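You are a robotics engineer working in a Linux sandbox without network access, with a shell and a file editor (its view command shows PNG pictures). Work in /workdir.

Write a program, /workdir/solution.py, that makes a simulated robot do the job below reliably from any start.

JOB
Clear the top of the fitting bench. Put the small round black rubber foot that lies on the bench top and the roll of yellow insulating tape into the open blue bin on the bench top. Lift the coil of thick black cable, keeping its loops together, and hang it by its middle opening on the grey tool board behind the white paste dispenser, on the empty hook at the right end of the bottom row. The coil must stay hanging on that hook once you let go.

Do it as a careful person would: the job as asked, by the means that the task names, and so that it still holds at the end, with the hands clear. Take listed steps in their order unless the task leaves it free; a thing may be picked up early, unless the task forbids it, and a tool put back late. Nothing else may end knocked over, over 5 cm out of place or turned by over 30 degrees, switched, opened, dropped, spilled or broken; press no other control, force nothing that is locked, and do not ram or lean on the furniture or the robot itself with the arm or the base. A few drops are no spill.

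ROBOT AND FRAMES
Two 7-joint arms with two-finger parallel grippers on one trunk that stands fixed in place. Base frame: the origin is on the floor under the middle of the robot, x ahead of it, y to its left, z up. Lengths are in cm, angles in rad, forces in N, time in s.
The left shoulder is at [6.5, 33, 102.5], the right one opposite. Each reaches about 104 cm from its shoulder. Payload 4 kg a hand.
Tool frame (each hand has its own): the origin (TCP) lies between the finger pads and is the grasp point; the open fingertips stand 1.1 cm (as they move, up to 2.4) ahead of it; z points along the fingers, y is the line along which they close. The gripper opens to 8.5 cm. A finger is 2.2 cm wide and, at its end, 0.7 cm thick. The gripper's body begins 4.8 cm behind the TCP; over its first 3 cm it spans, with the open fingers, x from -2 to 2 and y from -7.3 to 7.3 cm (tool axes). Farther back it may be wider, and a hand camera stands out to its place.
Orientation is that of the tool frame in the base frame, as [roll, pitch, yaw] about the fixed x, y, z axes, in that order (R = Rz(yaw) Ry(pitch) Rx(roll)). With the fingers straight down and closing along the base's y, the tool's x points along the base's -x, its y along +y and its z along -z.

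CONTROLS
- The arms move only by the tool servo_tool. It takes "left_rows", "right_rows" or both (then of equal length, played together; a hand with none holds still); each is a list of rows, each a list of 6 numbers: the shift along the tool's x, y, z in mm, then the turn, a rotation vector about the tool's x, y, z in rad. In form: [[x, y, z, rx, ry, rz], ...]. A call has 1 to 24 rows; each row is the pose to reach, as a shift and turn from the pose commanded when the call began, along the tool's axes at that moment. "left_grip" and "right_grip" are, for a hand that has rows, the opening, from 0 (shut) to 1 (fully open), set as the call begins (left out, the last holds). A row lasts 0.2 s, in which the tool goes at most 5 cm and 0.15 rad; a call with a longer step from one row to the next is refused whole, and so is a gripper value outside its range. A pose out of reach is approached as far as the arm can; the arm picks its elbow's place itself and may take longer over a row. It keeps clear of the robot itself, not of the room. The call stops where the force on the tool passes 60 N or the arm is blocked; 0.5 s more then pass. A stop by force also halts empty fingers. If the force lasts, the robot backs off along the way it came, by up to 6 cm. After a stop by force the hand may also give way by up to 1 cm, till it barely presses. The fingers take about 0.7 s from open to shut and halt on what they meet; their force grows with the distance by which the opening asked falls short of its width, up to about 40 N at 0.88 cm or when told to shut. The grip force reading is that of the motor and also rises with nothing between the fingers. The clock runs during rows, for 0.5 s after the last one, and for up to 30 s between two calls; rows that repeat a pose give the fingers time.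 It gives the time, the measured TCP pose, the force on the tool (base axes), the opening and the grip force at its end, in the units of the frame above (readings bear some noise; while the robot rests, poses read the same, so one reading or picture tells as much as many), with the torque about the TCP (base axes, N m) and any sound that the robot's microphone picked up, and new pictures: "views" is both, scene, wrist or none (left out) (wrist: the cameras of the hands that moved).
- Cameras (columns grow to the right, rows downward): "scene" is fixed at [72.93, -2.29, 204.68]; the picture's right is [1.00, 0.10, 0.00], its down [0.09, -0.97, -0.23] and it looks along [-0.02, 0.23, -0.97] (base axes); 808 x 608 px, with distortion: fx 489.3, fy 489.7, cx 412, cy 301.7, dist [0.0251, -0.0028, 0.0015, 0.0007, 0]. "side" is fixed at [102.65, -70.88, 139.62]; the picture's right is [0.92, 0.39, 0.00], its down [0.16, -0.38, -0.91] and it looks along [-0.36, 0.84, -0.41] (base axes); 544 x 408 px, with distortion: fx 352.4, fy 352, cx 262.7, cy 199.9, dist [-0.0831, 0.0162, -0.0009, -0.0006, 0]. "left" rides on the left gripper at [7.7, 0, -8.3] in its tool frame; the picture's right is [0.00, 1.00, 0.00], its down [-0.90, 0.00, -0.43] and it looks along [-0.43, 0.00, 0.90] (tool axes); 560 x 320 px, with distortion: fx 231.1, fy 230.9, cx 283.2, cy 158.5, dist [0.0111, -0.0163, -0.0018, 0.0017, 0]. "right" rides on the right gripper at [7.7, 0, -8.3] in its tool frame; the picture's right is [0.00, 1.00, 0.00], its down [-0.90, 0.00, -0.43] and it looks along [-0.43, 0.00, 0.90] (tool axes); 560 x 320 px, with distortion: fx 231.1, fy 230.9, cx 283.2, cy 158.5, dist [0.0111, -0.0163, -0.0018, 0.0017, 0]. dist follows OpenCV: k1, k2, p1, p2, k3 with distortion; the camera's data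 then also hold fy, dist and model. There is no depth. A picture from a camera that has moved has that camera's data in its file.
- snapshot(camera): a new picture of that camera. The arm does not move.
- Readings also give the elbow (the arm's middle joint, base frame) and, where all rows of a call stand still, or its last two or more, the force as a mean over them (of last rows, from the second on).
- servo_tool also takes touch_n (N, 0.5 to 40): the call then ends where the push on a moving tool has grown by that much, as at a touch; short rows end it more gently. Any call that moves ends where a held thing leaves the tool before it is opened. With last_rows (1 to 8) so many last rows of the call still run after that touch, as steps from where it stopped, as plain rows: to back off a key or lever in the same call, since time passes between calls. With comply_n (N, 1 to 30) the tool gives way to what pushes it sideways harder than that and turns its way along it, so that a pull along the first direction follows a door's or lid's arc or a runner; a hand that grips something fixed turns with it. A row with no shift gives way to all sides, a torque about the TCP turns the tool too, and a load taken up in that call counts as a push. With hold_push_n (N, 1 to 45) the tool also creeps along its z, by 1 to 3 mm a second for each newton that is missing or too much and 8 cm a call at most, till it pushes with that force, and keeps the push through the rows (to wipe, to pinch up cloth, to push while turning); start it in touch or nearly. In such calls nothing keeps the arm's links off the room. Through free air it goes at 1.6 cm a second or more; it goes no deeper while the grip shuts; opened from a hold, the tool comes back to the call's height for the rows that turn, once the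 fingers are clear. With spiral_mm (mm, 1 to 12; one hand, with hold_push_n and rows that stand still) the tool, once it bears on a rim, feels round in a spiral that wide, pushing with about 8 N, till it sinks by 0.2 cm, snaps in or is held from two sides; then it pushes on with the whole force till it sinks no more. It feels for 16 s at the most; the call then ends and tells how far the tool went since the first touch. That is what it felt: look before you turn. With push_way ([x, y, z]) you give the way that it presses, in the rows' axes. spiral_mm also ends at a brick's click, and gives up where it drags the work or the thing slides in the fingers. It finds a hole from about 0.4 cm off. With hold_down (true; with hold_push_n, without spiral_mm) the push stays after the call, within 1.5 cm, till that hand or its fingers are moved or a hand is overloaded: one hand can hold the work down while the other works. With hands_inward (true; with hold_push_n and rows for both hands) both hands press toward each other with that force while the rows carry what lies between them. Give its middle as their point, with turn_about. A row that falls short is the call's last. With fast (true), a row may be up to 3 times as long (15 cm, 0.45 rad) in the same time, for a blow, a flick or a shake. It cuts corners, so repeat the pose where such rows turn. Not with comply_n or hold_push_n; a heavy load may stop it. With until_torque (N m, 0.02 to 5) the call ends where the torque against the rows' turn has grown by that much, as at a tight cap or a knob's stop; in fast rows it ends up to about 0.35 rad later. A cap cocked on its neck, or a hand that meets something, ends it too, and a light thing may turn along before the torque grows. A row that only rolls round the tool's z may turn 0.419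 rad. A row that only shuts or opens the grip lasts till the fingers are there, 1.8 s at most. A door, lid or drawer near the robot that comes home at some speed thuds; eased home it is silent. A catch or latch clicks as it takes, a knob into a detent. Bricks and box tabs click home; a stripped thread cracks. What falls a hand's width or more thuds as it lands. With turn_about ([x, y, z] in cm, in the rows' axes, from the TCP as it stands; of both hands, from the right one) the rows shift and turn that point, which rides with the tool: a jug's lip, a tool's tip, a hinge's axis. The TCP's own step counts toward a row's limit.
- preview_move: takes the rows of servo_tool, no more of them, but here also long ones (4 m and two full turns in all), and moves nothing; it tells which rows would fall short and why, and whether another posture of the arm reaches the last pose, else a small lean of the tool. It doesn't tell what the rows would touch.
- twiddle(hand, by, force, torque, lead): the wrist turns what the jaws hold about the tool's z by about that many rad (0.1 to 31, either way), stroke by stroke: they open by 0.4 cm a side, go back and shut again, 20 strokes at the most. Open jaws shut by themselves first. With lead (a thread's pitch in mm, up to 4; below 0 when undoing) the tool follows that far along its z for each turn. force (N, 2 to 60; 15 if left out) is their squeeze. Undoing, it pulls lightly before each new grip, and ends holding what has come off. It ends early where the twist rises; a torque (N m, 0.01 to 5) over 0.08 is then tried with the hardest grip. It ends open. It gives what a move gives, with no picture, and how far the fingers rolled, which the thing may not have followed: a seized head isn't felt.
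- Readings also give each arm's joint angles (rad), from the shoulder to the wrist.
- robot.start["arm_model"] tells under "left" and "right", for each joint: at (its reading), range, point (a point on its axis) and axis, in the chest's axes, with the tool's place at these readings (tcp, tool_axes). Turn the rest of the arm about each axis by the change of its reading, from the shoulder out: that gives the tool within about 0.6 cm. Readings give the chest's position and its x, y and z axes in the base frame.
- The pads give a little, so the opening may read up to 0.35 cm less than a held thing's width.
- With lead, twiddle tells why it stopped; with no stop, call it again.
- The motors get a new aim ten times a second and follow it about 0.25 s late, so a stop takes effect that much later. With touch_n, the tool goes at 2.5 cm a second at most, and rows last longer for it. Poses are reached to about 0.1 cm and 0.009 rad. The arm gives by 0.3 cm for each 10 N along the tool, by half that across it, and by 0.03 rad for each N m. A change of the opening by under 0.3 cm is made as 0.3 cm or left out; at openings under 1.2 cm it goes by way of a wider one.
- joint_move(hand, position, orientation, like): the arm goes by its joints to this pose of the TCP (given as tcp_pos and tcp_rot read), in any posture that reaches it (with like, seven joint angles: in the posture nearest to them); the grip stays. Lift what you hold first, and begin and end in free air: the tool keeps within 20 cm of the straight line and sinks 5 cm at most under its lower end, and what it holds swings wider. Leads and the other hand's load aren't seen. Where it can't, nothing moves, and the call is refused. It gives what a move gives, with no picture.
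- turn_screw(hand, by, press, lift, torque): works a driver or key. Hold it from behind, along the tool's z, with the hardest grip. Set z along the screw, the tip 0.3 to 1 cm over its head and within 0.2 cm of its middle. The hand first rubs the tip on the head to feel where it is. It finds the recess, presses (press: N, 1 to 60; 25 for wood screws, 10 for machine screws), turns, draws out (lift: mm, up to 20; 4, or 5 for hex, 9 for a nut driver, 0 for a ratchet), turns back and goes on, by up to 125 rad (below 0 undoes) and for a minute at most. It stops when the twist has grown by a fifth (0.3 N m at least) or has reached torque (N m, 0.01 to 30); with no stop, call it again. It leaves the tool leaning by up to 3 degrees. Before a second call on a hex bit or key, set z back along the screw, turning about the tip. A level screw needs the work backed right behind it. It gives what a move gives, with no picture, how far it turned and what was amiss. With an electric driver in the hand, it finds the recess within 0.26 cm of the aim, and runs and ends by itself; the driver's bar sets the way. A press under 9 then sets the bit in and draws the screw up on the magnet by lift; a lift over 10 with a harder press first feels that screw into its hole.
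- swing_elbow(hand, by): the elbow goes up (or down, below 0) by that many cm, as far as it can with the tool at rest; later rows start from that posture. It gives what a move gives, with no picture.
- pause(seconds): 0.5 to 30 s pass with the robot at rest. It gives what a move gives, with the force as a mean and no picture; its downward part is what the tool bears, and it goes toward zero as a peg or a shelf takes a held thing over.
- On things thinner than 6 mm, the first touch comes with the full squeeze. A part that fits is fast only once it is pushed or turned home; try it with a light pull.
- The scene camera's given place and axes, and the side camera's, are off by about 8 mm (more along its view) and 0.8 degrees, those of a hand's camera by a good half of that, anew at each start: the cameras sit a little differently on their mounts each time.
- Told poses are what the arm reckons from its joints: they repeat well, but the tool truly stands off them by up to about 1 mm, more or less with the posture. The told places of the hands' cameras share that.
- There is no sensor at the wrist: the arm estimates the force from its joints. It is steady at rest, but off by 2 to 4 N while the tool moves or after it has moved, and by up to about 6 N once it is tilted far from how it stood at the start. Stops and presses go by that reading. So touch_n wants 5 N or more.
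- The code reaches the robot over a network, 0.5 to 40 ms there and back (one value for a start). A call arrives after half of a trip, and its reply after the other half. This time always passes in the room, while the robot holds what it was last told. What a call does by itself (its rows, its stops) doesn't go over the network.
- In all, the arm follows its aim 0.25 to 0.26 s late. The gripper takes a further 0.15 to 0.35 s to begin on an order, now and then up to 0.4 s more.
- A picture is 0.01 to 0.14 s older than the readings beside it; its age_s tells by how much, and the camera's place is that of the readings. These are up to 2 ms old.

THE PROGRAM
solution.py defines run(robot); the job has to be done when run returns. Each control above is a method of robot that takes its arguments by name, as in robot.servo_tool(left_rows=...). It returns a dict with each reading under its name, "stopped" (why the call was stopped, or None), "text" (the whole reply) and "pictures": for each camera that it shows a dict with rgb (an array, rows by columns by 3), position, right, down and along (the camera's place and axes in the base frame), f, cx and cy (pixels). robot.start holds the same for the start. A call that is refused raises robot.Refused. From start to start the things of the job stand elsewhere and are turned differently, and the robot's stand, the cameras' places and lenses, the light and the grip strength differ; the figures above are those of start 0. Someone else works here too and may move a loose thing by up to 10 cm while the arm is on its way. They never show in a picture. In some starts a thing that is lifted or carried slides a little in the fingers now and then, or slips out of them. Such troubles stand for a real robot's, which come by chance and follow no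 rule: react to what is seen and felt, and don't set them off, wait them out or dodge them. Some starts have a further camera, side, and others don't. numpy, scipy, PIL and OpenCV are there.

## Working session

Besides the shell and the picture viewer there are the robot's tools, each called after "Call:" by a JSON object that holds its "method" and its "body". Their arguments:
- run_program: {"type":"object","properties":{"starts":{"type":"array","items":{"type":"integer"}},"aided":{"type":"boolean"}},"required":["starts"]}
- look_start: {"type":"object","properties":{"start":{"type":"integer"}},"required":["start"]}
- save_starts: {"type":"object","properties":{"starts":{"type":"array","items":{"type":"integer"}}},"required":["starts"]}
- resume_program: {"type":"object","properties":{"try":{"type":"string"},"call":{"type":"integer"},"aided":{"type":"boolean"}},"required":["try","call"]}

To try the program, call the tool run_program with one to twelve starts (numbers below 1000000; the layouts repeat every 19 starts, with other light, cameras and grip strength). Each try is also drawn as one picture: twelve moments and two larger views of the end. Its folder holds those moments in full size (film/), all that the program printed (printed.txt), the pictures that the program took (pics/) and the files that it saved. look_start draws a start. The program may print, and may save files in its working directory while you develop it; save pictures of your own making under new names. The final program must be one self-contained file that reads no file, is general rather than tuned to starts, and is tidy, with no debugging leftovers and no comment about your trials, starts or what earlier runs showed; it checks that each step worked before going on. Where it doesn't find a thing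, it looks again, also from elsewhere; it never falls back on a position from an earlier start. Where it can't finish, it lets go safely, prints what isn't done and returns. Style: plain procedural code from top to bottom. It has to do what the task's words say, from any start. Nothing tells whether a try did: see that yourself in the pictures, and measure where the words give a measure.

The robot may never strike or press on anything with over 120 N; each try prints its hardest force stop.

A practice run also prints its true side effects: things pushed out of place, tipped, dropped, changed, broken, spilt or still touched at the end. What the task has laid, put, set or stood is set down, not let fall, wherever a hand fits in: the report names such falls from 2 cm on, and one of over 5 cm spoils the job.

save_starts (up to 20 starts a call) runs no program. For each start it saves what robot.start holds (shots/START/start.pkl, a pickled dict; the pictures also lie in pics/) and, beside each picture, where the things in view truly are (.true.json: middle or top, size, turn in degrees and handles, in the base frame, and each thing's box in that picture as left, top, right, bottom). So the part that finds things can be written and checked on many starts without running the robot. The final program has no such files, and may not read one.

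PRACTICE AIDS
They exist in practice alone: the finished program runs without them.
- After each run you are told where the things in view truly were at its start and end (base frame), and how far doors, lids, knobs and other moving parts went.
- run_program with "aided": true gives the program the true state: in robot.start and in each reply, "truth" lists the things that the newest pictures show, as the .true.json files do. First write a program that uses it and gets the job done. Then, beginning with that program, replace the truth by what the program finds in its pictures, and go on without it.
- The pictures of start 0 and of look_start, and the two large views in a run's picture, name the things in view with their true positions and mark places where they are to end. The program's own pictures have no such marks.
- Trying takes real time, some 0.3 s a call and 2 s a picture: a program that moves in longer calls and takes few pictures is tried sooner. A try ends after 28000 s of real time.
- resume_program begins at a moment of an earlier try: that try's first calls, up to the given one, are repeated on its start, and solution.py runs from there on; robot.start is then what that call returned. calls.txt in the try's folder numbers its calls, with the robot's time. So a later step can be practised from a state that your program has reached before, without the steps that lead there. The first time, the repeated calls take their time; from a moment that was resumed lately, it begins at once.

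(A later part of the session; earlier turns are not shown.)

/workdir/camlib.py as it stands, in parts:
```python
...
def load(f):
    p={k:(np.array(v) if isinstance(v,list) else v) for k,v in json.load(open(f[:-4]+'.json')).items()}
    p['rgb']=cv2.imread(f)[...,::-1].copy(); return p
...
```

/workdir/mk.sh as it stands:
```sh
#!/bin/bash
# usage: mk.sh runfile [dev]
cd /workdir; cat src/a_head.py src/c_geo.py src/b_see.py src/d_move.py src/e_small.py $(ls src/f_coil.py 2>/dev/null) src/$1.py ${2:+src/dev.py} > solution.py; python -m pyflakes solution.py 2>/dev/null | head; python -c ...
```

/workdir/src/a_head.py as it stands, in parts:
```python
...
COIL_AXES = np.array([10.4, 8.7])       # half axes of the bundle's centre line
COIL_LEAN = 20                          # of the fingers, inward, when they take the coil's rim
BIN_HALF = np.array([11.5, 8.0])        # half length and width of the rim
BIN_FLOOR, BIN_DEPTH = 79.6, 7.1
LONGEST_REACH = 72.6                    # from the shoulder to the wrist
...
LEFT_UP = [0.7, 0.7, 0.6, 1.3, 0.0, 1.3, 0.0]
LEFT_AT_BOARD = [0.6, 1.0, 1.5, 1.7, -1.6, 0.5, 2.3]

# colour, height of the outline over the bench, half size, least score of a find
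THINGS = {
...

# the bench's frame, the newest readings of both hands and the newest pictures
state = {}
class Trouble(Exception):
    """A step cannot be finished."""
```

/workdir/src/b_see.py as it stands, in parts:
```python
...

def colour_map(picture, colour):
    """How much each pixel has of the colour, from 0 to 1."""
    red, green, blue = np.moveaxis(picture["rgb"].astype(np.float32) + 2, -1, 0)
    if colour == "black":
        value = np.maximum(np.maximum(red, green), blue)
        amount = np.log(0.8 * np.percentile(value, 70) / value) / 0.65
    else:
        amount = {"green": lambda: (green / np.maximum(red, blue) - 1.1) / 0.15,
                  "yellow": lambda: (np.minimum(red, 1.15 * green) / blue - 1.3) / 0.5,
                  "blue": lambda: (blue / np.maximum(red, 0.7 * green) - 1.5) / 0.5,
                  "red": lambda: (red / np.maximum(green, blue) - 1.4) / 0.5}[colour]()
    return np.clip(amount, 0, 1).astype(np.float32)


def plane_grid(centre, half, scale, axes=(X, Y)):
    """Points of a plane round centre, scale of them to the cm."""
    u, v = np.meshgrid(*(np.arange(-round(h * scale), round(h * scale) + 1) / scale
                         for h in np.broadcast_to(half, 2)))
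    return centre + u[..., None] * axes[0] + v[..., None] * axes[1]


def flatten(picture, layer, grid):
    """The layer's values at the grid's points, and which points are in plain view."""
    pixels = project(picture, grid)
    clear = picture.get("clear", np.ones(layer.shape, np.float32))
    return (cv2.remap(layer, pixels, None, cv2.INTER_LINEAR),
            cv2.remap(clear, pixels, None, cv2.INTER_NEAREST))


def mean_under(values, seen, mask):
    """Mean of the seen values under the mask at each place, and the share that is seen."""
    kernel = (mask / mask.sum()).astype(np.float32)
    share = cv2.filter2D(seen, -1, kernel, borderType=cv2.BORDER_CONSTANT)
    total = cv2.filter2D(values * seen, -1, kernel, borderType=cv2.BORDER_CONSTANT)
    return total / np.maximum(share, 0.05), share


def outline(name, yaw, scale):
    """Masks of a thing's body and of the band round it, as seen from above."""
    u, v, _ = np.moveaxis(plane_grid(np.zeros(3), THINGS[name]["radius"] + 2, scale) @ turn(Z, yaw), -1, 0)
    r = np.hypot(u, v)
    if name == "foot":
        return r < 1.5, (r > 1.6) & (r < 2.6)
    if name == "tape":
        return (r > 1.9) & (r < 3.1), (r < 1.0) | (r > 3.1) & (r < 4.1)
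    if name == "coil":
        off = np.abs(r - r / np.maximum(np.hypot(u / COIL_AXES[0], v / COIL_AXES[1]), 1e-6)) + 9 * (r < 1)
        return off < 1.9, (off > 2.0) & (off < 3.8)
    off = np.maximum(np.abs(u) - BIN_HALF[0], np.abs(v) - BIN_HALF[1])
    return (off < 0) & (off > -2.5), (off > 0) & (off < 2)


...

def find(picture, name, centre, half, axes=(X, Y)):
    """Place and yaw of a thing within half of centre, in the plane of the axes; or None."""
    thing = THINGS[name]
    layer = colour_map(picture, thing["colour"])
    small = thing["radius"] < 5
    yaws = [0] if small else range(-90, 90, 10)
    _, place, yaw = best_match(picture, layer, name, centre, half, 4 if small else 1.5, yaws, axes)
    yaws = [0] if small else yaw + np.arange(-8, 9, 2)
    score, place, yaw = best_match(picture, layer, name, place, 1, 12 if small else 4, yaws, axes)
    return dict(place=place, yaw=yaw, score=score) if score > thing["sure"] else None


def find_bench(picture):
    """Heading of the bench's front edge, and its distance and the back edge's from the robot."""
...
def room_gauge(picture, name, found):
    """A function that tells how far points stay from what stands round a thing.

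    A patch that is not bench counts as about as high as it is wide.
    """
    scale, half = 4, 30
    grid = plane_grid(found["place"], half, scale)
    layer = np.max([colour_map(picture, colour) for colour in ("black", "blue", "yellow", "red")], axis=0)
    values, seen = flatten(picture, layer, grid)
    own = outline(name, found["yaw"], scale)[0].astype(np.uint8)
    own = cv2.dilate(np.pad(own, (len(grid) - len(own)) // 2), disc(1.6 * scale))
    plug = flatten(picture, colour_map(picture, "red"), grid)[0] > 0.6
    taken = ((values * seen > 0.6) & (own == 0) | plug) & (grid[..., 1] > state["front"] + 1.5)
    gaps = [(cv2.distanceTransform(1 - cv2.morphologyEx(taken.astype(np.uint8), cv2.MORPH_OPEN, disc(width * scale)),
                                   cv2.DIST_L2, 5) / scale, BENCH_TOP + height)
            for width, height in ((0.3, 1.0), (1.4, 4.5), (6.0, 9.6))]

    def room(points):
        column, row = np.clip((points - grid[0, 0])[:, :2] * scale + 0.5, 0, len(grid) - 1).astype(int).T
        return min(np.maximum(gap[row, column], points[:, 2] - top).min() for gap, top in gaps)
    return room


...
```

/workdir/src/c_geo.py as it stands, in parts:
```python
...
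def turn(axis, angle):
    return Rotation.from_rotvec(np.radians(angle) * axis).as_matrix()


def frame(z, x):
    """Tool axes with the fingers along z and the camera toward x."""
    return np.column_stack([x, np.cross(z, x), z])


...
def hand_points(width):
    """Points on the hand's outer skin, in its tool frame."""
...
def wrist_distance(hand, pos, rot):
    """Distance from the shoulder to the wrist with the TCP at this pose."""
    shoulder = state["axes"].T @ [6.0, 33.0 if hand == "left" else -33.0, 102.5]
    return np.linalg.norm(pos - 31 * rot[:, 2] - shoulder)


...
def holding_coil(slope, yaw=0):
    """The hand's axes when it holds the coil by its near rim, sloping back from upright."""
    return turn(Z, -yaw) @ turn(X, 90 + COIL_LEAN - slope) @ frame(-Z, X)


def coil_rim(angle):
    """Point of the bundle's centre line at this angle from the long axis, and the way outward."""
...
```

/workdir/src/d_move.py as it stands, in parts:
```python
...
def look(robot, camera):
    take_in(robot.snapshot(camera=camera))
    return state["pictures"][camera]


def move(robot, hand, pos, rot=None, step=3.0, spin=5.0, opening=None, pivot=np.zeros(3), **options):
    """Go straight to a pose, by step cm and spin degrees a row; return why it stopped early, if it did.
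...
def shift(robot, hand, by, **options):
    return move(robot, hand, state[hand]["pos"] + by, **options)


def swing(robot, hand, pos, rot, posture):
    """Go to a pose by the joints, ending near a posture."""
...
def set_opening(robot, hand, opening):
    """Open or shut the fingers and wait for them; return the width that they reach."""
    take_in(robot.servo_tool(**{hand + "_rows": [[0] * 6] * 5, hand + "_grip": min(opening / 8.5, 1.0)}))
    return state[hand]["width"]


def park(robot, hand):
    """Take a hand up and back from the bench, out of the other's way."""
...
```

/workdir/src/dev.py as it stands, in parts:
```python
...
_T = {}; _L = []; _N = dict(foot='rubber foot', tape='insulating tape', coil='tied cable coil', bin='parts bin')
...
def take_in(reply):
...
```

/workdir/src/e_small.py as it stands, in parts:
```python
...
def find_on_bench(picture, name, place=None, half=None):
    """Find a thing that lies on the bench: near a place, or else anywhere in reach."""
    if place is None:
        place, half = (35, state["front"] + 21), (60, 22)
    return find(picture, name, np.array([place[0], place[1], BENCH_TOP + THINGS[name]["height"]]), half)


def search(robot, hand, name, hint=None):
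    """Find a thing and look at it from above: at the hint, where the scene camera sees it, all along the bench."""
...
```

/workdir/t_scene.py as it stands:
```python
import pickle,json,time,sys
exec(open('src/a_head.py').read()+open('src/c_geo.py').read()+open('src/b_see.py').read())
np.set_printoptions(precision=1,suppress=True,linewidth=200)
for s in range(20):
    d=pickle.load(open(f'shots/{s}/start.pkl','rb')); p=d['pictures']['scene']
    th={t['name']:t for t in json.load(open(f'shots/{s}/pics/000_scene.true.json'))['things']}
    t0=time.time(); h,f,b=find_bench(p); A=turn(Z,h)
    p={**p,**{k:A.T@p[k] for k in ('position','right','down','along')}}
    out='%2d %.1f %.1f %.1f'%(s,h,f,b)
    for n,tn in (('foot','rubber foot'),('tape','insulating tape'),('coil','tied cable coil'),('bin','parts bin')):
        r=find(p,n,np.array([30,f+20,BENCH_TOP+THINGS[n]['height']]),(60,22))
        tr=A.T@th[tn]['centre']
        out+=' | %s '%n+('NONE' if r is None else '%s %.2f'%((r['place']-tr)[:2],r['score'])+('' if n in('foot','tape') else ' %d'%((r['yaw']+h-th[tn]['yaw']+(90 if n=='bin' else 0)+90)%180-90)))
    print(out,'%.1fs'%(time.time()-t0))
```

Call:
{"method": "resume_program", "body": {"try": "018_start1", "call": 49, "aided": true}}

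```text
start 1: the program ran to its end; ended at 106 s after 12 calls; force stops 0; side effects: passed bin is still touched; insulating tape is still touched; picture: runs/019_start1/film.png
truly, at the start (base frame, cm): rubber foot middle [72.8, 4.9, 78.8], turned -70.0 degrees; parts bin middle [88.6, -2.0, 82.8], turned 45.0 degrees; insulating tape middle [52.0, 23.7, 78.9], turned 45.0 degrees; tied cable coil middle [39.7, 45.8, 81.2], turned -55.0 degrees; bottom right middle tool board hook top [91.1, 77.8, 117.7], turned -45.0 degrees; paste dispenser lever middle [50.1, 64.3, 116.5], turned to -0.0 degrees (shut 0.0, open 70.0); paste dispenser ram middle [45.6, 66.8, 100.0], slid to -0.0 (shut 0.0, open 6.0)
truly, at the end (base frame, cm): rubber foot middle [87.4, 3.1, 80.3], turned 1.0 degrees; parts bin middle [87.9, -2.5, 82.6], turned 45.0 degrees; insulating tape middle [92.5, -2.6, 80.1], turned 35.0 degrees; tied cable coil middle [39.7, 45.8, 81.2], turned -55.0 degrees; bottom right middle tool board hook top [91.1, 77.8, 117.7], turned -45.0 degrees; power module middle [97.6, -17.0, 80.9], turned -45.0 degrees; screwdriver bit middle [78.1, 9.0, 79.6], turned to -0.1 degrees (shut 0.0, open 360.0); power module middle [104.4, -24.5, 80.9], turned 45.0 degrees; electric screwdriver middle [72.1, 15.4, 80.2], turned -47.0 degrees; paste dispenser lever middle [50.1, 64.3, 116.5], turned to -0.0 degrees (shut 0.0, open 70.0); paste dispenser ram middle [45.6, 66.8, 100.0], slid to -0.0 (shut 0.0, open 6.0); driver controller power switch middle [96.1, 36.7, 84.1], turned to -0.0 degrees (shut 0.0, open 60.0); driver cord middle [74.7, 35.0, 79.0]
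truly, parts that move: paste dispenser lever turns from 0 (shut) to 70 (open) degrees: -0 at the start, -0 to -0 on the way, -0 at the end; paste dispenser ram slides from 0 (shut) to 60 (open) mm: -0 at the start, -0 to -0 on the way, -0 at the end; screwdriver bit turns from 0 (shut) to 360 (open) degrees: 0 at the start, -0.1 to 0 on the way, -0.1 at the end; driver controller power switch turns from 0 (shut) to 60 (open) degrees: -0 at the start, -0 to -0 on the way, -0 at the end; driver controller torque dial turns from 0 (shut) to 240 (open) degrees: 0 at the start, 0 to 0 on the way, 0 at the end; cooling fan rotor turns from 0 (shut) to 360 (open) degrees: 0 at the start, 0 to 0 on the way, 0 at the end
2 97 run/run r [67.1 63.3 83.7] z [ 0.2   0.59 -0.79] F [-0.2  0.4  0.9] w 6.12 q [ 0.5  1.5  1.5  0.4 -1.7  1.   0.4] 
      true tape [67.3 63.6 82.1] tilt 1 yaw 35.0
    [63.9 60.8 82.9] 5 [67.3 63.6 82.1]
3 98 run/run r [67.1 63.3 83.4] z [ 0.2   0.59 -0.79] F [ 0.9 -0.1  1.5] w 6.12 q [ 0.5  1.5  1.5  0.4 -1.7  1.   0.4] 
      true tape [67.3 63.6 81.8] tilt 1 yaw 35.0
    [63.9 60.8 82.9] 5 [67.3 63.6 81.8]
4 100 run/run r [67.  63.3 83.1] z [ 0.2   0.59 -0.78] F [ 1.3 -0.6  0.2] w 6.12 q [ 0.5  1.5  1.5  0.4 -1.7  1.   0.4] 
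      true tape [67.2 63.6 81.5] tilt 1 yaw 35.0
    [63.9 60.8 82.9] 5 [67.2 63.6 81.5]
5 101 run/run r [67.1 63.3 82.8] z [ 0.2   0.59 -0.78] F [0.4 0.2 0.5] w 6.12 q [ 0.5  1.5  1.5  0.4 -1.7  1.   0.4] 
      true tape [67.3 63.6 81.2] tilt 1 yaw 35.0
    [63.9 60.8 82.9] 5 [67.3 63.6 81.2]
6 102 run/run r [67.1 63.3 82.5] z [ 0.2   0.59 -0.78] F [ 0.7 -1.4  0.5] w 6.12 q [ 0.5  1.5  1.5  0.4 -1.7  1.   0.4] 
      true tape [67.2 63.7 80.9] tilt 1 yaw 35.0
    [63.9 60.8 82.9] 5 [67.2 63.7 80.9]
7 103 run/run r [67.1 63.3 82.1] z [ 0.2   0.58 -0.79] F [ 0.2 -0.8  1.6] w 6.12 q [ 0.5  1.5  1.5  0.4 -1.7  1.   0.4] 
      true tape [67.2 63.6 80.6] tilt 1 yaw 35.0
    [63.9 60.7 82.9] 5 [67.2 63.6 80.6]
8 104 run/run r [67.  63.2 82. ] z [ 0.2   0.58 -0.79] F [0.4 0.1 3. ] w 6.12 q [ 0.5  1.5  1.5  0.4 -1.7  1.   0.4] 
    [63.9 60.6 82.9] 5 [67.2 63.6 80.5]
9 105 run/run r [67.  63.2 81.8] z [ 0.2   0.58 -0.79] F [0.7 0.7 5.1] w 6.12 q [ 0.5  1.5  1.5  0.4 -1.7  1.   0.4] 
    [63.9 60.5 82.7] 5 [67.2 63.6 80.3]
10 106 run/run r [67.1 63.3 81.7] z [ 0.2   0.58 -0.79] F [ 0.2 -0.5  7.1] w 6.12 q [ 0.5  1.5  1.5  0.4 -1.7  1.   0.4] 
      true foot [59.6 64.  80.3] tilt 4 yaw 1.0
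    [63.9 60.4 82.6] 4 [67.2 63.6 80.1]
```

```bash
cd /workdir && cat > src/f_coil.py <<'E'
# ---------------------------------------------------------------- the hook

def survey_hook(robot):
    """The middle of the hook's plate, from a view from afar and two from nearer."""
    swing(robot, "left", np.array([12, state["front"] + 10, 106]), holding_coil(25, 20), LEFT_AT_BOARD)
    hook = find_hook(look(robot, "left"), np.array([12, state["back"] + 3, 115]), (35, 25))
    rays = []
    for offset in ([0, -34, -6], [8, -32, -20]):
        move(robot, "left", hook + offset, holding_coil(25, 15))
        picture = look(robot, "left")
        seen = find_hook(picture, hook, (8, 8))
        rays.append((picture["position"], seen - picture["position"]))
    move(robot, "left", np.array([hook[0] + 4, state["front"] + 12, 108]), holding_coil(55, 0))
    return nearest_point(rays)


def nearest_point(rays):
    """The point nearest to all rays."""
    across = [np.eye(3) - np.outer(way, way) / (way @ way) for _, way in rays]
    return np.linalg.solve(sum(across), sum(a @ start for a, (start, _) in zip(across, rays)))


# ---------------------------------------------------------------- the coil

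def coil_grasp(found, angle):
    """The hand's pose that takes the coil's rim at an angle from its long axis, and which way that rim faces."""
    point, outward = (turn(Z, found["yaw"]) @ vector for vector in coil_rim(angle))
    heading = np.degrees(np.arctan2(outward[1], outward[0]))
    rot = turn(Z, heading) @ turn(Y, COIL_LEAN) @ frame(-Z, Y)
    return found["place"] + point - 1.05 * rot[:, 2], rot, heading


def plan_coil_grasp(found):
    """Where on the rim to take the coil: near an end of its long axis, away from the ties, with room."""
    room = room_gauge(state["pictures"]["left"], "coil", found)
    best = None
    for end, off in itertools.product((0, 180), range(-28, 29, 7)):
        pos, rot, heading = coil_grasp(found, end + off)
        if -115 < heading < 70 and 29 < wrist_distance("left", pos, rot) < LONGEST_REACH:
            merit = min(room(pos + hand_points(COIL_OPENING) @ rot.T), 1.5) - 0.02 * abs(off) - 0.003 * abs(heading + 30)
            if best is None or merit > best[0]:
                best = (merit, end + off)
    if best is None:
        raise Trouble("the coil is out of reach")
    return best[1]


def holds_coil():
    return 3.0 < state["left"]["width"] < 5.8


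def pick_coil(robot, found):
    """Take the coil by its rim and lift it level; return its middle in the tool's frame, or None."""
    angle = plan_coil_grasp(found)
    pos, rot, _ = coil_grasp(found, angle)
    swing(robot, "left", pos - 16 * rot[:, 2], rot, LEFT_UP)
    for back, tolerance in ((9, 3.0), (4.5, 1.5), (0, 1.2)):
        pos, rot, _ = coil_grasp(found, angle)
        if move(robot, "left", pos - back * rot[:, 2], rot, step=2 if back else 0.5, opening=COIL_OPENING, touch_n=10):
            return None
        seen = find_on_bench(look(robot, "left"), "coil", found["place"], 3)
        if not seen or np.linalg.norm(seen["place"] - found["place"]) > tolerance:
            return None
        if back > 5:
            found = dict(found, place=seen["place"])
    set_opening(robot, "left", 0)
    if holds_coil():
        shift(robot, "left", 10 * Z, step=1.5)
    look(robot, "left")
    if not holds_coil():
        return None
    up = np.array([0, -np.cos(np.radians(COIL_LEAN)), np.sin(np.radians(COIL_LEAN))])
    way = turn(Z, -found["yaw"]) @ rot @ up
    middle = rot.T @ (found["place"] - pos)
    return middle, middle + up / np.linalg.norm(way[:2] / COIL_AXES)


def hang_coil(robot, hook, middle, far):
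    """Carry the coil to the board, put its opening over the hook and let go."""
    def hand_at(point, place, rot):
        return place - rot @ point

    rot = holding_coil(80, -15)
    move(robot, "left", hand_at(middle, np.array([hook[0] + 2, state["front"] + 18, 102]), rot), rot, step=2, spin=4, pivot=middle)
    if not holds_coil():
        return False
    rot = holding_coil(60, 0)
    move(robot, "left", hand_at(middle, np.array([hook[0] + 1, hook[1] - 38, 110]), rot), rot, step=2, spin=4, pivot=middle)
    if not holds_coil():
        return False
    rot = holding_coil(45, 8)
    swing(robot, "left", hand_at(far, hook + [0, -16, 5.5], rot), rot, LEFT_AT_BOARD)
    look(robot, "left")
    move(robot, "left", hand_at(far, hook + [0, -6.5, 5.5], rot), rot, step=1.5, touch_n=10)
    look(robot, "left")
    shift(robot, "left", 6 * Y, step=0.3, touch_n=7)
    shift(robot, "left", -0.3 * Y)
    shift(robot, "left", -6 * Z, step=0.3, touch_n=6)
    look(robot, "left")
    rim = state["left"]["pos"] + state["left"]["rot"] @ far
    print("   rim", rim - hook)
    rot = holding_coil(15, 3)
    move(robot, "left", hand_at(far, rim + [0, 0.4, -0.5], rot), rot, spin=2, pivot=far)
    look(robot, "left")
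    shift(robot, "left", 1.5 * Y, step=0.2, touch_n=6)
    shift(robot, "left", -1.5 * Z, step=0.2, touch_n=6)
    print("   rim", state["left"]["pos"] + state["left"]["rot"] @ far - hook)
    set_opening(robot, "left", state["left"]["width"] + 1.4)
    set_opening(robot, "left", 7.6)
    shift(robot, "left", -10 * Y, step=1)
    move(robot, "left", hook + [2, -30, -6], holding_coil(25, 10))
    look(robot, "left")
    return True


E
sed -i 's/^BIN_HALF = /COIL_OPENING = 6.6\nBIN_HALF = /' src/a_head.py
cat > src/z_t2.py <<'E'
def find_hook(picture, centre, half):
    p = state["axes"].T @ turn(Z, -45) @ [state['ht'], 122.0, 118.6]
    d = p - picture["position"]
    return picture["position"] + d * (centre[1] - picture["position"][1]) / d[1]


def run(robot):
    heading, state["front"], state["back"] = find_bench(robot.start["pictures"]["scene"])
    state.update(axes=turn(Z, heading), pictures={}, places={})
    take_in(robot.start)
    state['ht'] = (turn(Z, 45) @ _T['parts bin']['centre'])[0] - 54.65
    park(robot, "right")
    hook = survey_hook(robot); print('hook', hook)
    hint = None
    for _ in range(6):
        found = search(robot, "left", "coil", hint); hint = found["place"]
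        held = pick_coil(robot, found)
        if held and hang_coil(robot, hook, *held):
            break
        set_opening(robot, "left", COIL_OPENING)
    take_in(robot.pause(seconds=2))
E
cat >> src/dev.py <<'E'
if 'plan_coil_grasp' in globals():
    _pcg = plan_coil_grasp
    def plan_coil_grasp(found):
        r = _pcg(found); print('    plan_coil_grasp angle', r, 'heading %.0f' % coil_grasp(found, r)[2]); return r
E
./mk.sh z_t2 dev
```

```text
(no output)
```

Call:
{"method": "run_program", "body": {"starts": [1], "aided": true}}

```text
start 1: the program ran to its end; ended at 129 s after 71 calls; force stops 0; side effects: none; picture: runs/020_start1/film.png
truly, at the start (base frame, cm): rubber foot middle [72.8, 4.9, 78.8], turned -70.0 degrees; parts bin middle [88.6, -2.0, 82.8], turned 45.0 degrees; insulating tape middle [52.0, 23.7, 78.9], turned 45.0 degrees; tied cable coil middle [39.7, 45.8, 81.2], turned -55.0 degrees; bottom right middle tool board hook top [91.1, 77.8, 117.7], turned -45.0 degrees; paste dispenser lever middle [50.1, 64.3, 116.5], turned to -0.0 degrees (shut 0.0, open 70.0); paste dispenser ram middle [45.6, 66.8, 100.0], slid to -0.0 (shut 0.0, open 6.0)
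truly, at the end (base frame, cm): rubber foot middle [72.8, 4.9, 78.8], turned -70.0 degrees; parts bin middle [88.6, -2.0, 82.8], turned 45.0 degrees; insulating tape middle [52.0, 23.7, 78.9], turned 45.0 degrees; tied cable coil middle [39.7, 45.8, 81.2], turned -55.0 degrees; bottom right middle tool board hook top [91.1, 77.8, 117.7], turned -45.0 degrees; driver cord middle [74.6, 34.9, 78.6]; electric screwdriver middle [72.1, 15.6, 79.7], turned -45.0 degrees; paste dispenser ram middle [45.6, 66.8, 100.0], slid to -0.0 (shut 0.0, open 6.0); screwdriver bit middle [78.3, 9.4, 79.7], turned to 0.0 degrees (shut 0.0, open 360.0); paste dispenser lever middle [50.1, 64.3, 116.5], turned to -0.0 degrees (shut 0.0, open 70.0); driver controller torque dial middle [90.1, 42.7, 82.0], turned to 0.0 degrees (shut 0.0, open 240.0)
truly, parts that move: paste dispenser lever turns from 0 (shut) to 70 (open) degrees: -0 at the start, -0 to -0 on the way, -0 at the end; paste dispenser ram slides from 0 (shut) to 60 (open) mm: -0 at the start, -0 to -0 on the way, -0 at the end; driver controller torque dial turns from 0 (shut) to 240 (open) degrees: 0 at the start, 0 to 0 on the way, 0 at the end; driver controller power switch turns from 0 (shut) to 60 (open) degrees: -0 at the start, -0 to -0 on the way, -0 at the end; screwdriver bit turns from 0 (shut) to 360 (open) degrees: 0 at the start, 0 to 0 on the way, 0 at the end
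plan_coil_grasp angle 0 heading -12
44 84 pick_coil/swing l [12.4 57.6 96. ] z [-0.34  0.07 -0.94] F [-0.6  0.2  2.3] w 8.51 q [ 0.7  0.6  0.8  1.5 -0.2  1.4 -0.4] 
45 88 pick_coil/move l [10.1 58.3 89.4] z [-0.33  0.07 -0.94] F [ 1.2 -0.4  1.7] w 6.64 q [ 0.6  0.7  0.8  1.7 -0.2  1.2 -0.4] 
   find coil pic 18 [-3.4 59.7 80. ] s0.41 yaw 6 err [ 0.1 -0.8 -1.2]
47 90 pick_coil/move l [ 8.7 57.1 85.2] z [-0.33  0.07 -0.94] F [0.6 0.2 1.8] w 6.64 q [ 0.6  0.7  0.8  1.8 -0.2  1.  -0.4] 
   find coil pic 19 None 
50 94 shift/move l [ 8.7 57.1 98.1] z [-0.33  0.07 -0.94] F [0.1 0.5 0.3] w 6.64 q [ 0.7  0.5  0.9  1.6 -0.1  1.3 -0.4] 
51 96 view_from_above/set_opening l [ 8.7 57.1 98. ] z [-0.33  0.07 -0.94] F [0.1 0.5 0.3] w 8.51 q [ 0.7  0.5  0.9  1.6 -0.1  1.3 -0.4] 
52 98 view_from_above/swing l [ -2.4  55.  106. ] z [ 0.    0.21 -0.98] F [1.  0.6 1.6] w 8.51 q [-0.1 -0.1  0.1  1.9  0.1  1.1 -0.7] 
   find coil pic 20 [-3.4 61.  80. ] s0.68 yaw -12 err [ 0.1  0.5 -1.2]
    plan_coil_grasp angle 0 heading -12
54 101 pick_coil/swing l [12.5 57.6 96. ] z [-0.33  0.07 -0.94] F [-0.3  0.5  1.2] w 8.51 q [ 0.7  0.6  0.9  1.5 -0.2  1.4 -0.4] 
55 105 pick_coil/move l [10.1 58.2 89.5] z [-0.33  0.07 -0.94] F [ 0.5 -0.1  2.8] w 6.64 q [ 0.6  0.7  0.8  1.7 -0.2  1.2 -0.4] 
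   find coil pic 21 [-3.2 60.  80. ] s0.41 yaw 6 err [ 0.4 -0.5 -1.2]
57 108 pick_coil/move l [ 8.8 57.4 85.2] z [-0.34  0.07 -0.94] F [ 0.4 -0.1  1.4] w 6.64 q [ 0.6  0.7  0.8  1.7 -0.2  1.  -0.4] 
   find coil pic 22 None 
60 111 shift/move l [ 8.8 57.4 98. ] z [-0.34  0.07 -0.94] F [0.  1.  0.1] w 6.64 q [ 0.7  0.6  0.9  1.6 -0.1  1.4 -0.4] 
61 113 view_from_above/set_opening l [ 8.8 57.4 98. ] z [-0.34  0.07 -0.94] F [ 0.   1.  -0.1] w 8.51 q [ 0.7  0.6  0.9  1.6 -0.1  1.4 -0.4] 
62 116 view_from_above/swing l [ -2.4  55.1 106. ] z [ 0.    0.2  -0.98] F [0.9 0.7 0.4] w 8.51 q [-0.1 -0.1  0.1  1.9  0.1  1.2 -0.7] 
   find coil pic 23 [-3.4 61.  80. ] s0.68 yaw -12 err [ 0.1  0.5 -1.2]
    plan_coil_grasp angle 0 heading -12
64 118 pick_coil/swing l [12.4 57.6 96. ] z [-0.33  0.07 -0.94] F [-1.1  0.3  2.7] w 8.51 q [ 0.7  0.6  0.8  1.5 -0.2  1.4 -0.4] 
65 122 pick_coil/move l [10.1 58.2 89.5] z [-0.33  0.07 -0.94] F [ 0.3 -0.3  1.5] w 6.64 q [ 0.6  0.7  0.8  1.7 -0.2  1.2 -0.4] 
   find coil pic 24 [-3.4 59.7 80. ] s0.41 yaw 6 err [ 0.1 -0.8 -1.2]
67 125 pick_coil/move l [ 8.7 57.2 85.2] z [-0.33  0.07 -0.94] F [ 0.2 -0.1  2.6] w 6.64 q [ 0.6  0.7  0.8  1.8 -0.2  1.  -0.4] 
   find coil pic 25 None
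```

```bash
cd /workdir && head -22 runs/020_start1/printed.txt | cut -c1-190; cat > t_log.py <<'E'
import pickle,sys
exec(open('src/a_head.py').read()+open('src/c_geo.py').read()+open('src/b_see.py').read())
np.set_printoptions(precision=2,suppress=True,linewidth=200)
def log(run): return pickle.load(open(f'runs/{run}/log.pkl','rb'))
def grid_of(ims,cols,out,sc=1):
    ims=[cv2.resize((np.dstack([i*255]*3) if i.ndim==2 else i[...,::-1]).astype(np.uint8),None,fx=sc,fy=sc) for i in ims]
    h=max(i.shape[0] for i in ims); w=max(i.shape[1] for i in ims)
    ims=[cv2.copyMakeBorder(i,0,h-i.shape[0],0,w-i.shape[1],0) for i in ims]
    while len(ims)%cols: ims.append(ims[0]*0)
    cv2.imwrite(out,np.vstack([np.hstack(ims[i:i+cols]) for i in range(0,len(ims),cols)]))
E
python - <<'E'
exec(open('/workdir/t_log.py').read())
L=log('020_start1'); ims=[]
for i in (20,21,22):
    p=L[i]['pic']; g=plane_grid(np.array([-3.5,60.5,80]),(28,16),10)[::-1]
    m=colour_map(p,'black'); v,s=flatten(p,m,g); ims+=[p['rgb'],m,v*s+.4*(1-s)]
ims+=[L[i]['pic']['rgb'] for i in (4,5,6)]
grid_of(ims,3,'v/a.png')
E
```

```text
1 6 park/swing r [ 55.   24.1 118. ] z [ 0.    0.5  -0.87] F [-0.9 -0.6 -0.4] w 8.51 q [-0.1  0.2 -0.2  1.3 -0.3  1.2  0.8] 
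2 11 swing/move l [  6.5  55.2 111.6] z [ 0.6   0.68 -0.42] F [-1.7  1.5  1.7] w 8.51 q [-1.6 -0.7 -0.5  2.5 -1.6  1.1 -2.7] 
3 12 swing/move l [  6.7  55.2 111.5] z [ 0.6   0.68 -0.42] F [-1.7  0.3  2. ] w 8.51 q [-1.5 -0.7 -0.5  2.5 -1.6  1.1 -2.7] 
5 14 survey_hook/move l [ 11.   87.5 112.5] z [ 0.26  0.96 -0.09] F [0.1 1.3 2.2] w 8.51 q [-2.5 -1.  -1.6  2.  -2.8  0.8 -2.8] 
7 16 survey_hook/move l [19.  89.6 98.8] z [ 0.26  0.96 -0.1 ] F [-0.3  1.1  2.5] w 8.51 q [-2.5 -1.5 -1.7  1.9 -3.1  0.7 -3.1] 
9 19 survey_hook/move l [ 14.9  60.9 107.3] z [ 0.01  0.83 -0.56] F [0.3 0.6 2.9] w 8.51 q [-1.7 -0.6 -1.7  2.  -2.8 -0.5 -2.9] 
hook [ 11.  121.9 118.6]
   find coil pic 7 [-4.3 61.7 80. ] s0.41 yaw 6 err [-0.8  1.2 -1.2]
12 30 view_from_above/swing l [ -3.4  55.7 106. ] z [ 0.    0.21 -0.98] F [ 1.2 -0.5  0.7] w 8.51 q [-0.1 -0.1  0.   1.9  0.1  1.1 -0.7] 
   find coil pic 8 [-3.4 61.  80. ] s0.69 yaw -12 err [ 0.1  0.5 -1.2]
    plan_coil_grasp angle 0 heading -12
14 33 pick_coil/swing l [12.5 57.6 96. ] z [-0.33  0.07 -0.94] F [-1.6  1.4  1.1] w 8.51 q [ 0.7  0.6  0.9  1.5 -0.2  1.4 -0.4] 
15 36 pick_coil/move l [10.1 58.3 89.5] z [-0.34  0.07 -0.94] F [0.6 0.1 2.1] w 6.64 q [ 0.6  0.7  0.8  1.7 -0.2  1.2 -0.4] 
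   find coil pic 9 [-3.2 60.  80. ] s0.41 yaw 6 err [ 0.4 -0.5 -1.2]
17 39 pick_coil/move l [ 8.9 57.4 85.2] z [-0.33  0.08 -0.94] F [0.4 0.6 1.7] w 6.64 q [ 0.6  0.7  0.8  1.8 -0.2  1.  -0.4] 
   find coil pic 10 None 
20 42 shift/move l [ 8.8 57.4 98.1] z [-0.33  0.08 -0.94] F [ 0.2 -0.2  0.6] w 6.64 q [ 0.7  0.5  0.9  1.6 -0.1  1.3 -0.4] 
21 44 view_from_above/set_opening l [ 8.8 57.4 98. ] z [-0.33  0.08 -0.94] F [ 0.1 -0.3  0.5] w 8.51 q [ 0.7  0.5  0.9  1.6 -0.1  1.3 -0.4] 
22 47 view_from_above/swing l [ -2.4  55.  106. ] z [-0.    0.21 -0.98] F [1.4 1.  0.3] w 8.51 q [-0.1 -0.1  0.1  1.9  0.2  1.1 -0.7] 
   find coil pic 11 [-3.4 61.  80. ] s0.68 yaw -12 err [ 0.1  0.5 -1.2]
    plan_coil_grasp angle 0 heading -12
24 50 pick_coil/swing l [12.5 57.6 96. ] z [-0.33  0.07 -0.94] F [-1.   0.3  2. ] w 8.51 q [ 0.7  0.6  0.9  1.5 -0.2  1.4 -0.4] 
```

View /workdir/v/a.png

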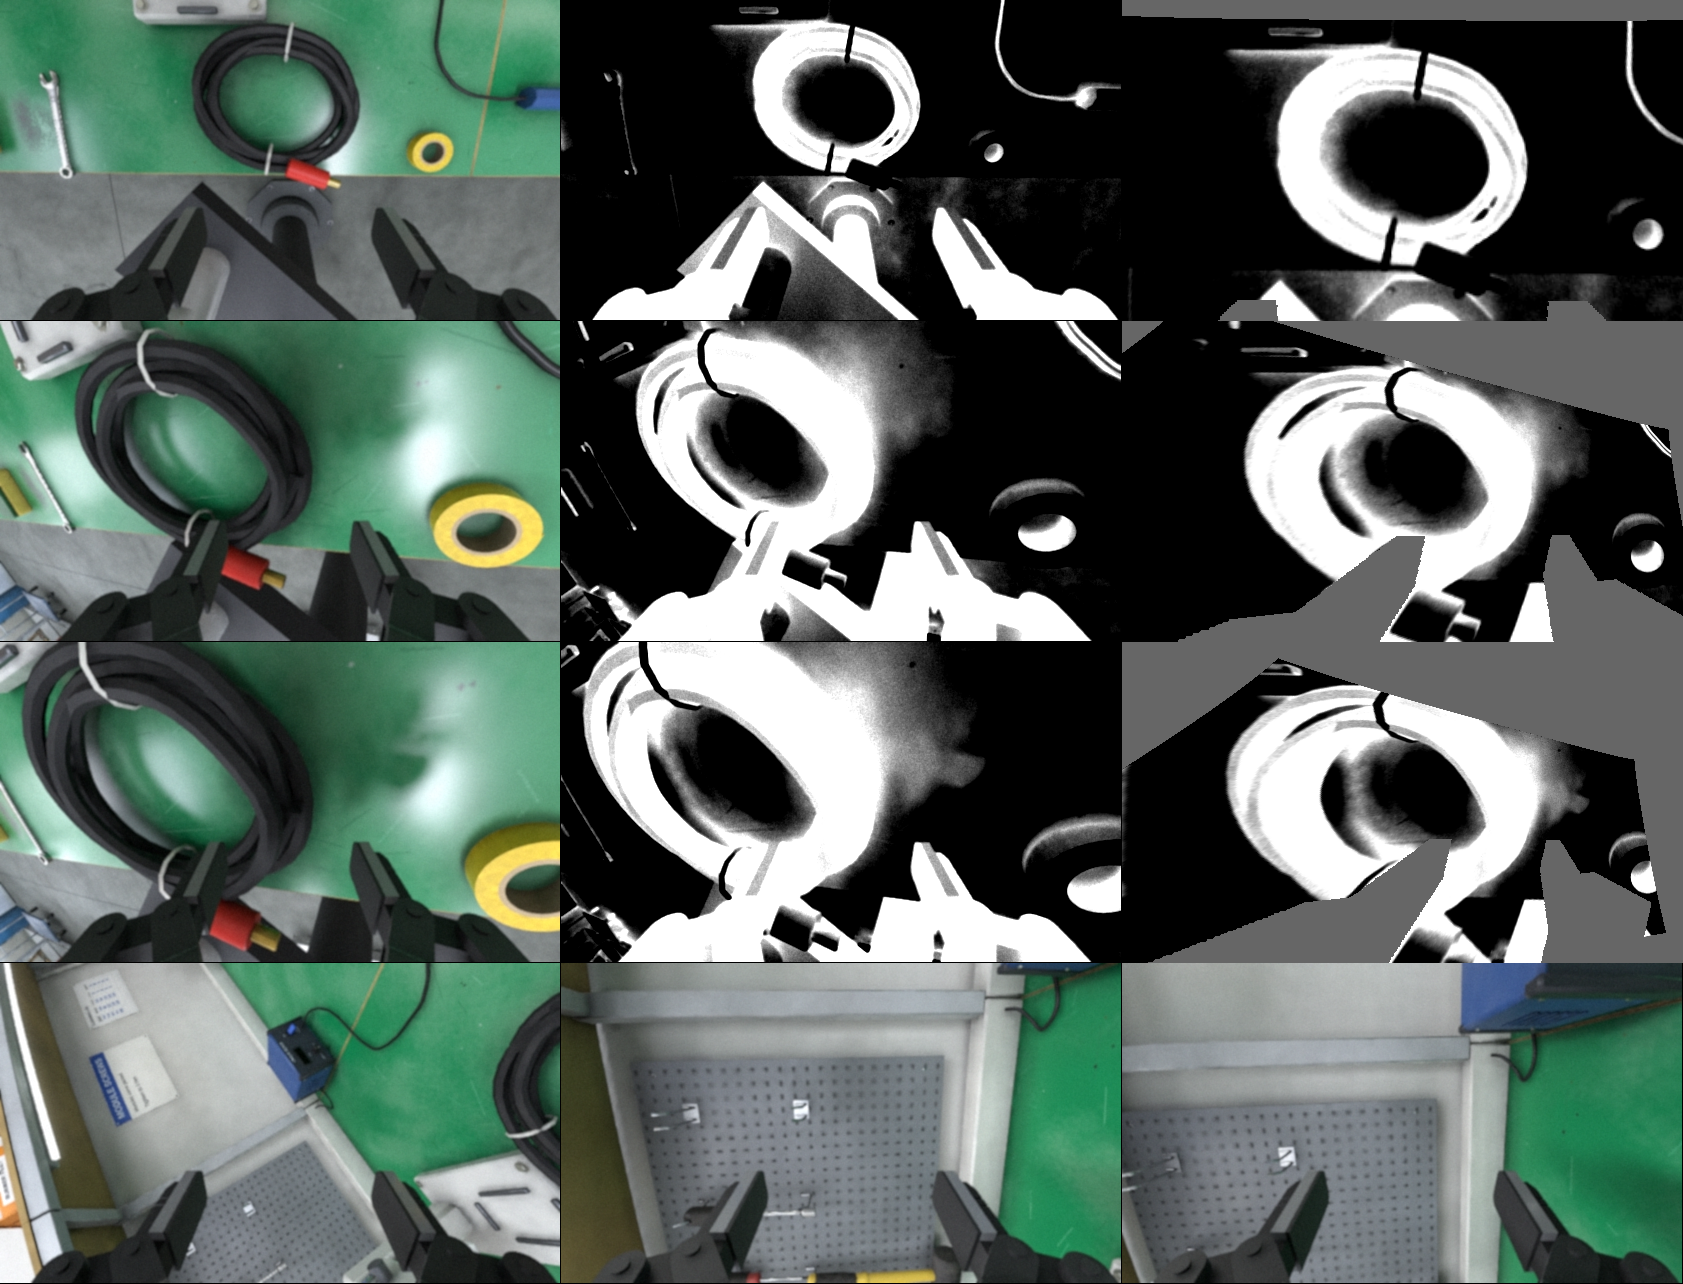

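```bash
cd /workdir && python - <<'E'
s=open('src/b_see.py').read()
a=s.index('def colour_map'); b=s.index('def plane_grid')
s=s[:a]+'''def colour_map(picture, colour):
    """How much each pixel has of the colour, from 0 to 1."""
    rgb = cv2.GaussianBlur(picture["rgb"].astype(np.float32), (0, 0), 0.6) + 4
    red, green, blue = np.moveaxis(rgb, -1, 0)
    if colour == "black":
        value = rgb.max(axis=2)
        amount = np.minimum(np.log(0.8 * np.percentile(value, 70) / value) / 0.6, (1.85 - value / rgb.min(axis=2)) / 0.4)
    elif colour == "green":
        amount = (green / np.maximum(red, blue) - 1.1) / 0.15
    elif colour == "yellow":
        amount = (np.minimum(red, 1.15 * green) / blue - 1.3) / 0.5
    elif colour == "blue":
        amount = (blue / np.maximum(red, 0.7 * green) - 1.45) / 0.5
    else:
        amount = (red / np.maximum(green, blue) - 1.4) / 0.5
    return np.clip(amount, 0, 1).astype(np.float32)


'''+s[b:]
a=s.index('def outline'); b=s.index('def find(')
s=s[:a]+'''def outline(name, yaw, scale, eye):
    """Masks of a thing's body and of the band round it, as seen from eye (which counts from the thing)."""
    grid = plane_grid(np.zeros(3), THINGS[name]["span"], scale) @ turn(Z, yaw)
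    u, v, _ = np.moveaxis(grid, -1, 0)
    r = np.hypot(u, v)
    if name == "foot":
        return r < 1.5, (r > 1.6) & (r < 2.6)
    if name == "tape":
        return (r > 1.9) & (r < 3.1), (r < 1.0) | (r > 3.1) & (r < 4.1)
    if name == "coil":
        outward = grid[..., :2] / COIL_AXES ** 2 + 1e-9
        steep = np.linalg.norm(outward, axis=2)
        size = np.hypot(u / COIL_AXES[0], v / COIL_AXES[1]) + 1e-9
        sight = grid - eye @ turn(Z, yaw)
        slant = np.hypot(1, (sight[..., :2] * outward).sum(axis=2) / steep / eye[2])
        off = np.abs(size - 1) * size / steep / slant
        return (off < 1.9) & (r > 3), (off > 2.0) & (off < 3.4)
    off = np.maximum(np.abs(u) - BIN_HALF[0], np.abs(v) - BIN_HALF[1])
    return (off < 0) & (off > -2.5), (off > 0) & (off < 2)


def best_match(picture, layer, name, centre, half, scale, yaws, axes):
    """Score, place and yaw of the best fit of a thing's outline in a plane."""
    span = THINGS[name]["span"]
    grid = plane_grid(centre, np.add(half, span), scale, axes)
    values, seen = flatten(picture, layer, grid)
    inner = np.s_[round(span * scale):-round(span * scale)]
    eye = np.array([*axes, np.cross(*axes)]) @ (picture["position"] - centre)
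    best = (-1.0, centre, 0.0)
    for yaw in yaws:
        body_mask, band_mask = outline(name, yaw, scale, eye)
        body, body_seen = mean_under(values, seen, body_mask)
        band, band_seen = mean_under(values, seen, band_mask)
        score = body - (2 if name == "foot" else 1) * band
        score = np.where(np.minimum(body_seen, band_seen) > 0.45, score, -1)[inner, inner]
        peak = np.unravel_index(np.argmax(score), score.shape)
        if score[peak] > best[0]:
            best = (float(score[peak]), grid[inner, inner][peak], yaw)
    return best


'''+s[b:]
s=s.replace('''    small = thing["radius"] < 5
''','''    small = thing["span"] < 8
''').replace('''own = outline(name, found["yaw"], scale)[0]''','''own = outline(name, found["yaw"], scale, picture["position"] - found["place"])[0]''')
open('src/b_see.py','w').write(s)
s=open('src/a_head.py').read()
a=s.index('# colour, height'); b=s.index("# the bench's frame, the newest")
s=s[:a]+'''# colour, height of the outline over the bench, half size of its masks, least score of a find
THINGS = {
    "foot": dict(colour="black", height=0.8, span=3, sure=0.35, radius=1.6),
    "tape": dict(colour="yellow", height=0.95, span=5, sure=0.5, radius=3.1),
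    "coil": dict(colour="black", height=2.0, span=18, sure=0.4),
    "bin": dict(colour="blue", height=8.4, span=16, sure=0.5),
}

'''+s[b:]
open('src/a_head.py','w').write(s)
E
python t_scene.py | cut -c1-170; python - <<'E'
exec(open('/workdir/t_log.py').read())
L=log('020_start1')
for i in (7,8,9,10,21,22):
    e=L[i]; t=e['truth']['tied cable coil']; c=e['axes'].T@t['centre']; c[2]=80
    r=find(e['pic'],'coil',c+[1,1,0],3); print(i,r and (r['place']-c,r['yaw'],round(r['score'],2)))
L=log('018_start1')
for i in (6,7,8,9,13,16,17,18):
  e=L[i]
  for n,tn in (('foot','rubber foot'),('tape','insulating tape')):
    c=e['axes'].T@e['truth'][tn]['centre']; r=find(e['pic'],n,c+[1,1,0],3)
    if r: print(i,n,(r['place']-c,round(r['score'],2)))
E
```

```text
 0 -45.0 48.1 118.1 | foot [-0.1 -1.3] 0.81 | tape [-0.2 -1.2] 0.85 | coil [-0.4 -1.5] 0.79 6 | bin [-0.7 -1.1] 0.81 0 0.8s
 1 -44.2 49.1 118.4 | foot [-0.1  0.1] 0.78 | tape [-0.  -0.1] 0.83 | coil [-0.2  0.2] 0.71 -5 | bin [-0.6  0.3] 0.82 0 0.8s
 2 -44.5 49.7 118.7 | foot [-2.   0.5] 0.61 | tape [-1.8  0.4] 0.81 | coil [-2.3 -0. ] 0.73 -1 | bin [-3.7  0.6] 0.82 0 0.8s
 3 -45.5 50.4 119.9 | foot [-1.3  0.8] 0.56 | tape [-1.   0.9] 0.88 | coil [-0.8  1.1] 0.79 -4 | bin [-2.9  0.3] 0.77 0 0.8s
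 4 -44.5 48.4 117.9 | foot [ 0.5 -0.8] 0.46 | tape [ 0.5 -0.8] 0.84 | coil [ 0.9 -0.9] 0.74 2 | bin [-0.3 -0.7] 0.79 0 0.8s
 5 -44.8 51.0 121.2 | foot [-2.   1.5] 0.69 | tape [-2.   1.7] 0.84 | coil [-1.9  1.4] 0.76 0 | bin [-4.2  1.4] 0.70 0 0.8s
 6 -44.2 48.2 117.9 | foot [ 0.2 -0.8] 0.66 | tape [ 0.  -0.8] 0.81 | coil [-0.2 -0.7] 0.78 0 | bin [-0.4 -0.5] 0.82 0 0.8s
 7 -46.0 50.4 119.9 | foot [-1.7 -0.2] 0.77 | tape [-1.6  0.1] 0.83 | coil [-2.3  0.5] 0.69 -9 | bin [-2.9 -1. ] 0.73 -1 0.8s
 8 -45.2 50.4 121.2 | foot [-1.   0.6] 0.76 | tape [-1.2  1. ] 0.77 | coil [-1.5  0.7] 0.78 1 | bin [-1.5  0.2] 0.70 0 0.8s
 9 -44.8 48.6 118.2 | foot [ 1.1 -0.9] 0.83 | tape [ 0.8 -0.7] 0.75 | coil [ 0.3 -0.1] 0.69 -3 | bin [ 0.8 -1.2] 0.75 0 0.9s
10 -44.2 50.4 120.3 | foot [0.6 1.2] 0.76 | tape [0.5 1.7] 0.85 | coil [0.2 1.5] 0.74 -3 | bin [-1.1  1.4] 0.69 0 1.0s
11 -45.2 49.2 119.2 | foot [ 0.8 -0.4] 0.82 | tape [ 0.9 -0.2] 0.79 | coil [ 0.9 -0.4] 0.80 0 | bin [-0.5 -0.7] 0.70 0 0.9s
12 -44.8 50.6 121.7 | foot [-0.   1.4] 0.79 | tape [0.3 1.5] 0.80 | coil [-0.   1.1] 0.81 0 | bin [-0.6  1.3] 0.74 0 0.9s
13 -44.8 48.2 117.8 | foot [-1.6 -1. ] 0.71 | tape [-1.9 -1. ] 0.78 | coil [-2.3 -0.7] 0.72 -4 | bin [-1.9 -1.2] 0.75 0 0.9s
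14 -45.5 48.5 118.0 | foot [ 1.1 -1.3] 0.76 | tape [ 1.2 -1.1] 0.80 | coil [ 1.5 -1.2] 0.69 1 | bin [-0.4 -1.5] 0.74 0 1.0s
15 -45.5 50.1 120.3 | foot [-2.2  0.5] 0.76 | tape [-2.6  0.7] 0.71 | coil [-2.9  0.7] 0.79 1 | bin [-1.9  0.1] 0.75 0 1.0s
16 -45.0 49.9 120.6 | foot [1.3 0.3] 0.87 | tape [1.  0.8] 0.71 | coil [0.4 0.5] 0.73 -2 | bin [ 1.  -1.1] 0.66 0 0.9s
17 -44.8 49.7 118.9 | foot [-0.2  0.3] 0.78 | tape [-0.1  0.2] 0.82 | coil [-0.3  0.5] 0.78 -5 | bin [-1.4  0.1] 0.74 0 0.9s
18 -44.5 50.1 121.1 | foot [-0.6  0.9] 0.82 | tape [-0.9  1.1] 0.74 | coil [-1.7  1. ] 0.71 -2 | bin [-2.2 -0.6] 0.59 0 0.9s
19 -44.5 48.4 117.9 | foot [-0.5 -0.6] 0.77 | tape [-0.6 -0.5] 0.81 | coil [-0.2 -1. ] 0.75 6 | bin [-0.7 -0.6] 0.86 0 0.9s
7 (array([-0.58,  0.33,  0.  ]), np.int64(-10), 0.54)
8 (array([-0.17,  0.58,  0.  ]), np.int64(-12), 0.76)
9 (array([-0.08,  0.33,  0.  ]), np.int64(-26), 0.71)
10 (array([-0.5 ,  0.33,  0.  ]), np.int64(-26), 0.67)
21 (array([-0.08,  0.33,  0.  ]), np.int64(-26), 0.71)
22 (array([-0.5 ,  0.33,  0.  ]), np.int64(-26), 0.66)
6 foot (array([-0.08,  0.08,  0.  ]), 0.82)
6 tape (array([-0.75,  0.17,  0.  ]), 0.62)
7 foot (array([0.  , 0.17, 0.  ]), 0.8)
8 foot (array([0.  , 0.08, 0.  ]), 0.6)
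9 foot (array([0.08, 0.08, 0.  ]), 0.46)
13 foot (array([0.  , 0.08, 0.  ]), 0.69)
13 tape (array([1.08, 0.08, 0.  ]), 0.75)
16 tape (array([0.08, 0.08, 0.  ]), 0.87)
17 tape (array([0.08, 0.08, 0.  ]), 0.83)
18 tape (array([0.17, 0.08, 0.  ]), 0.82)
```

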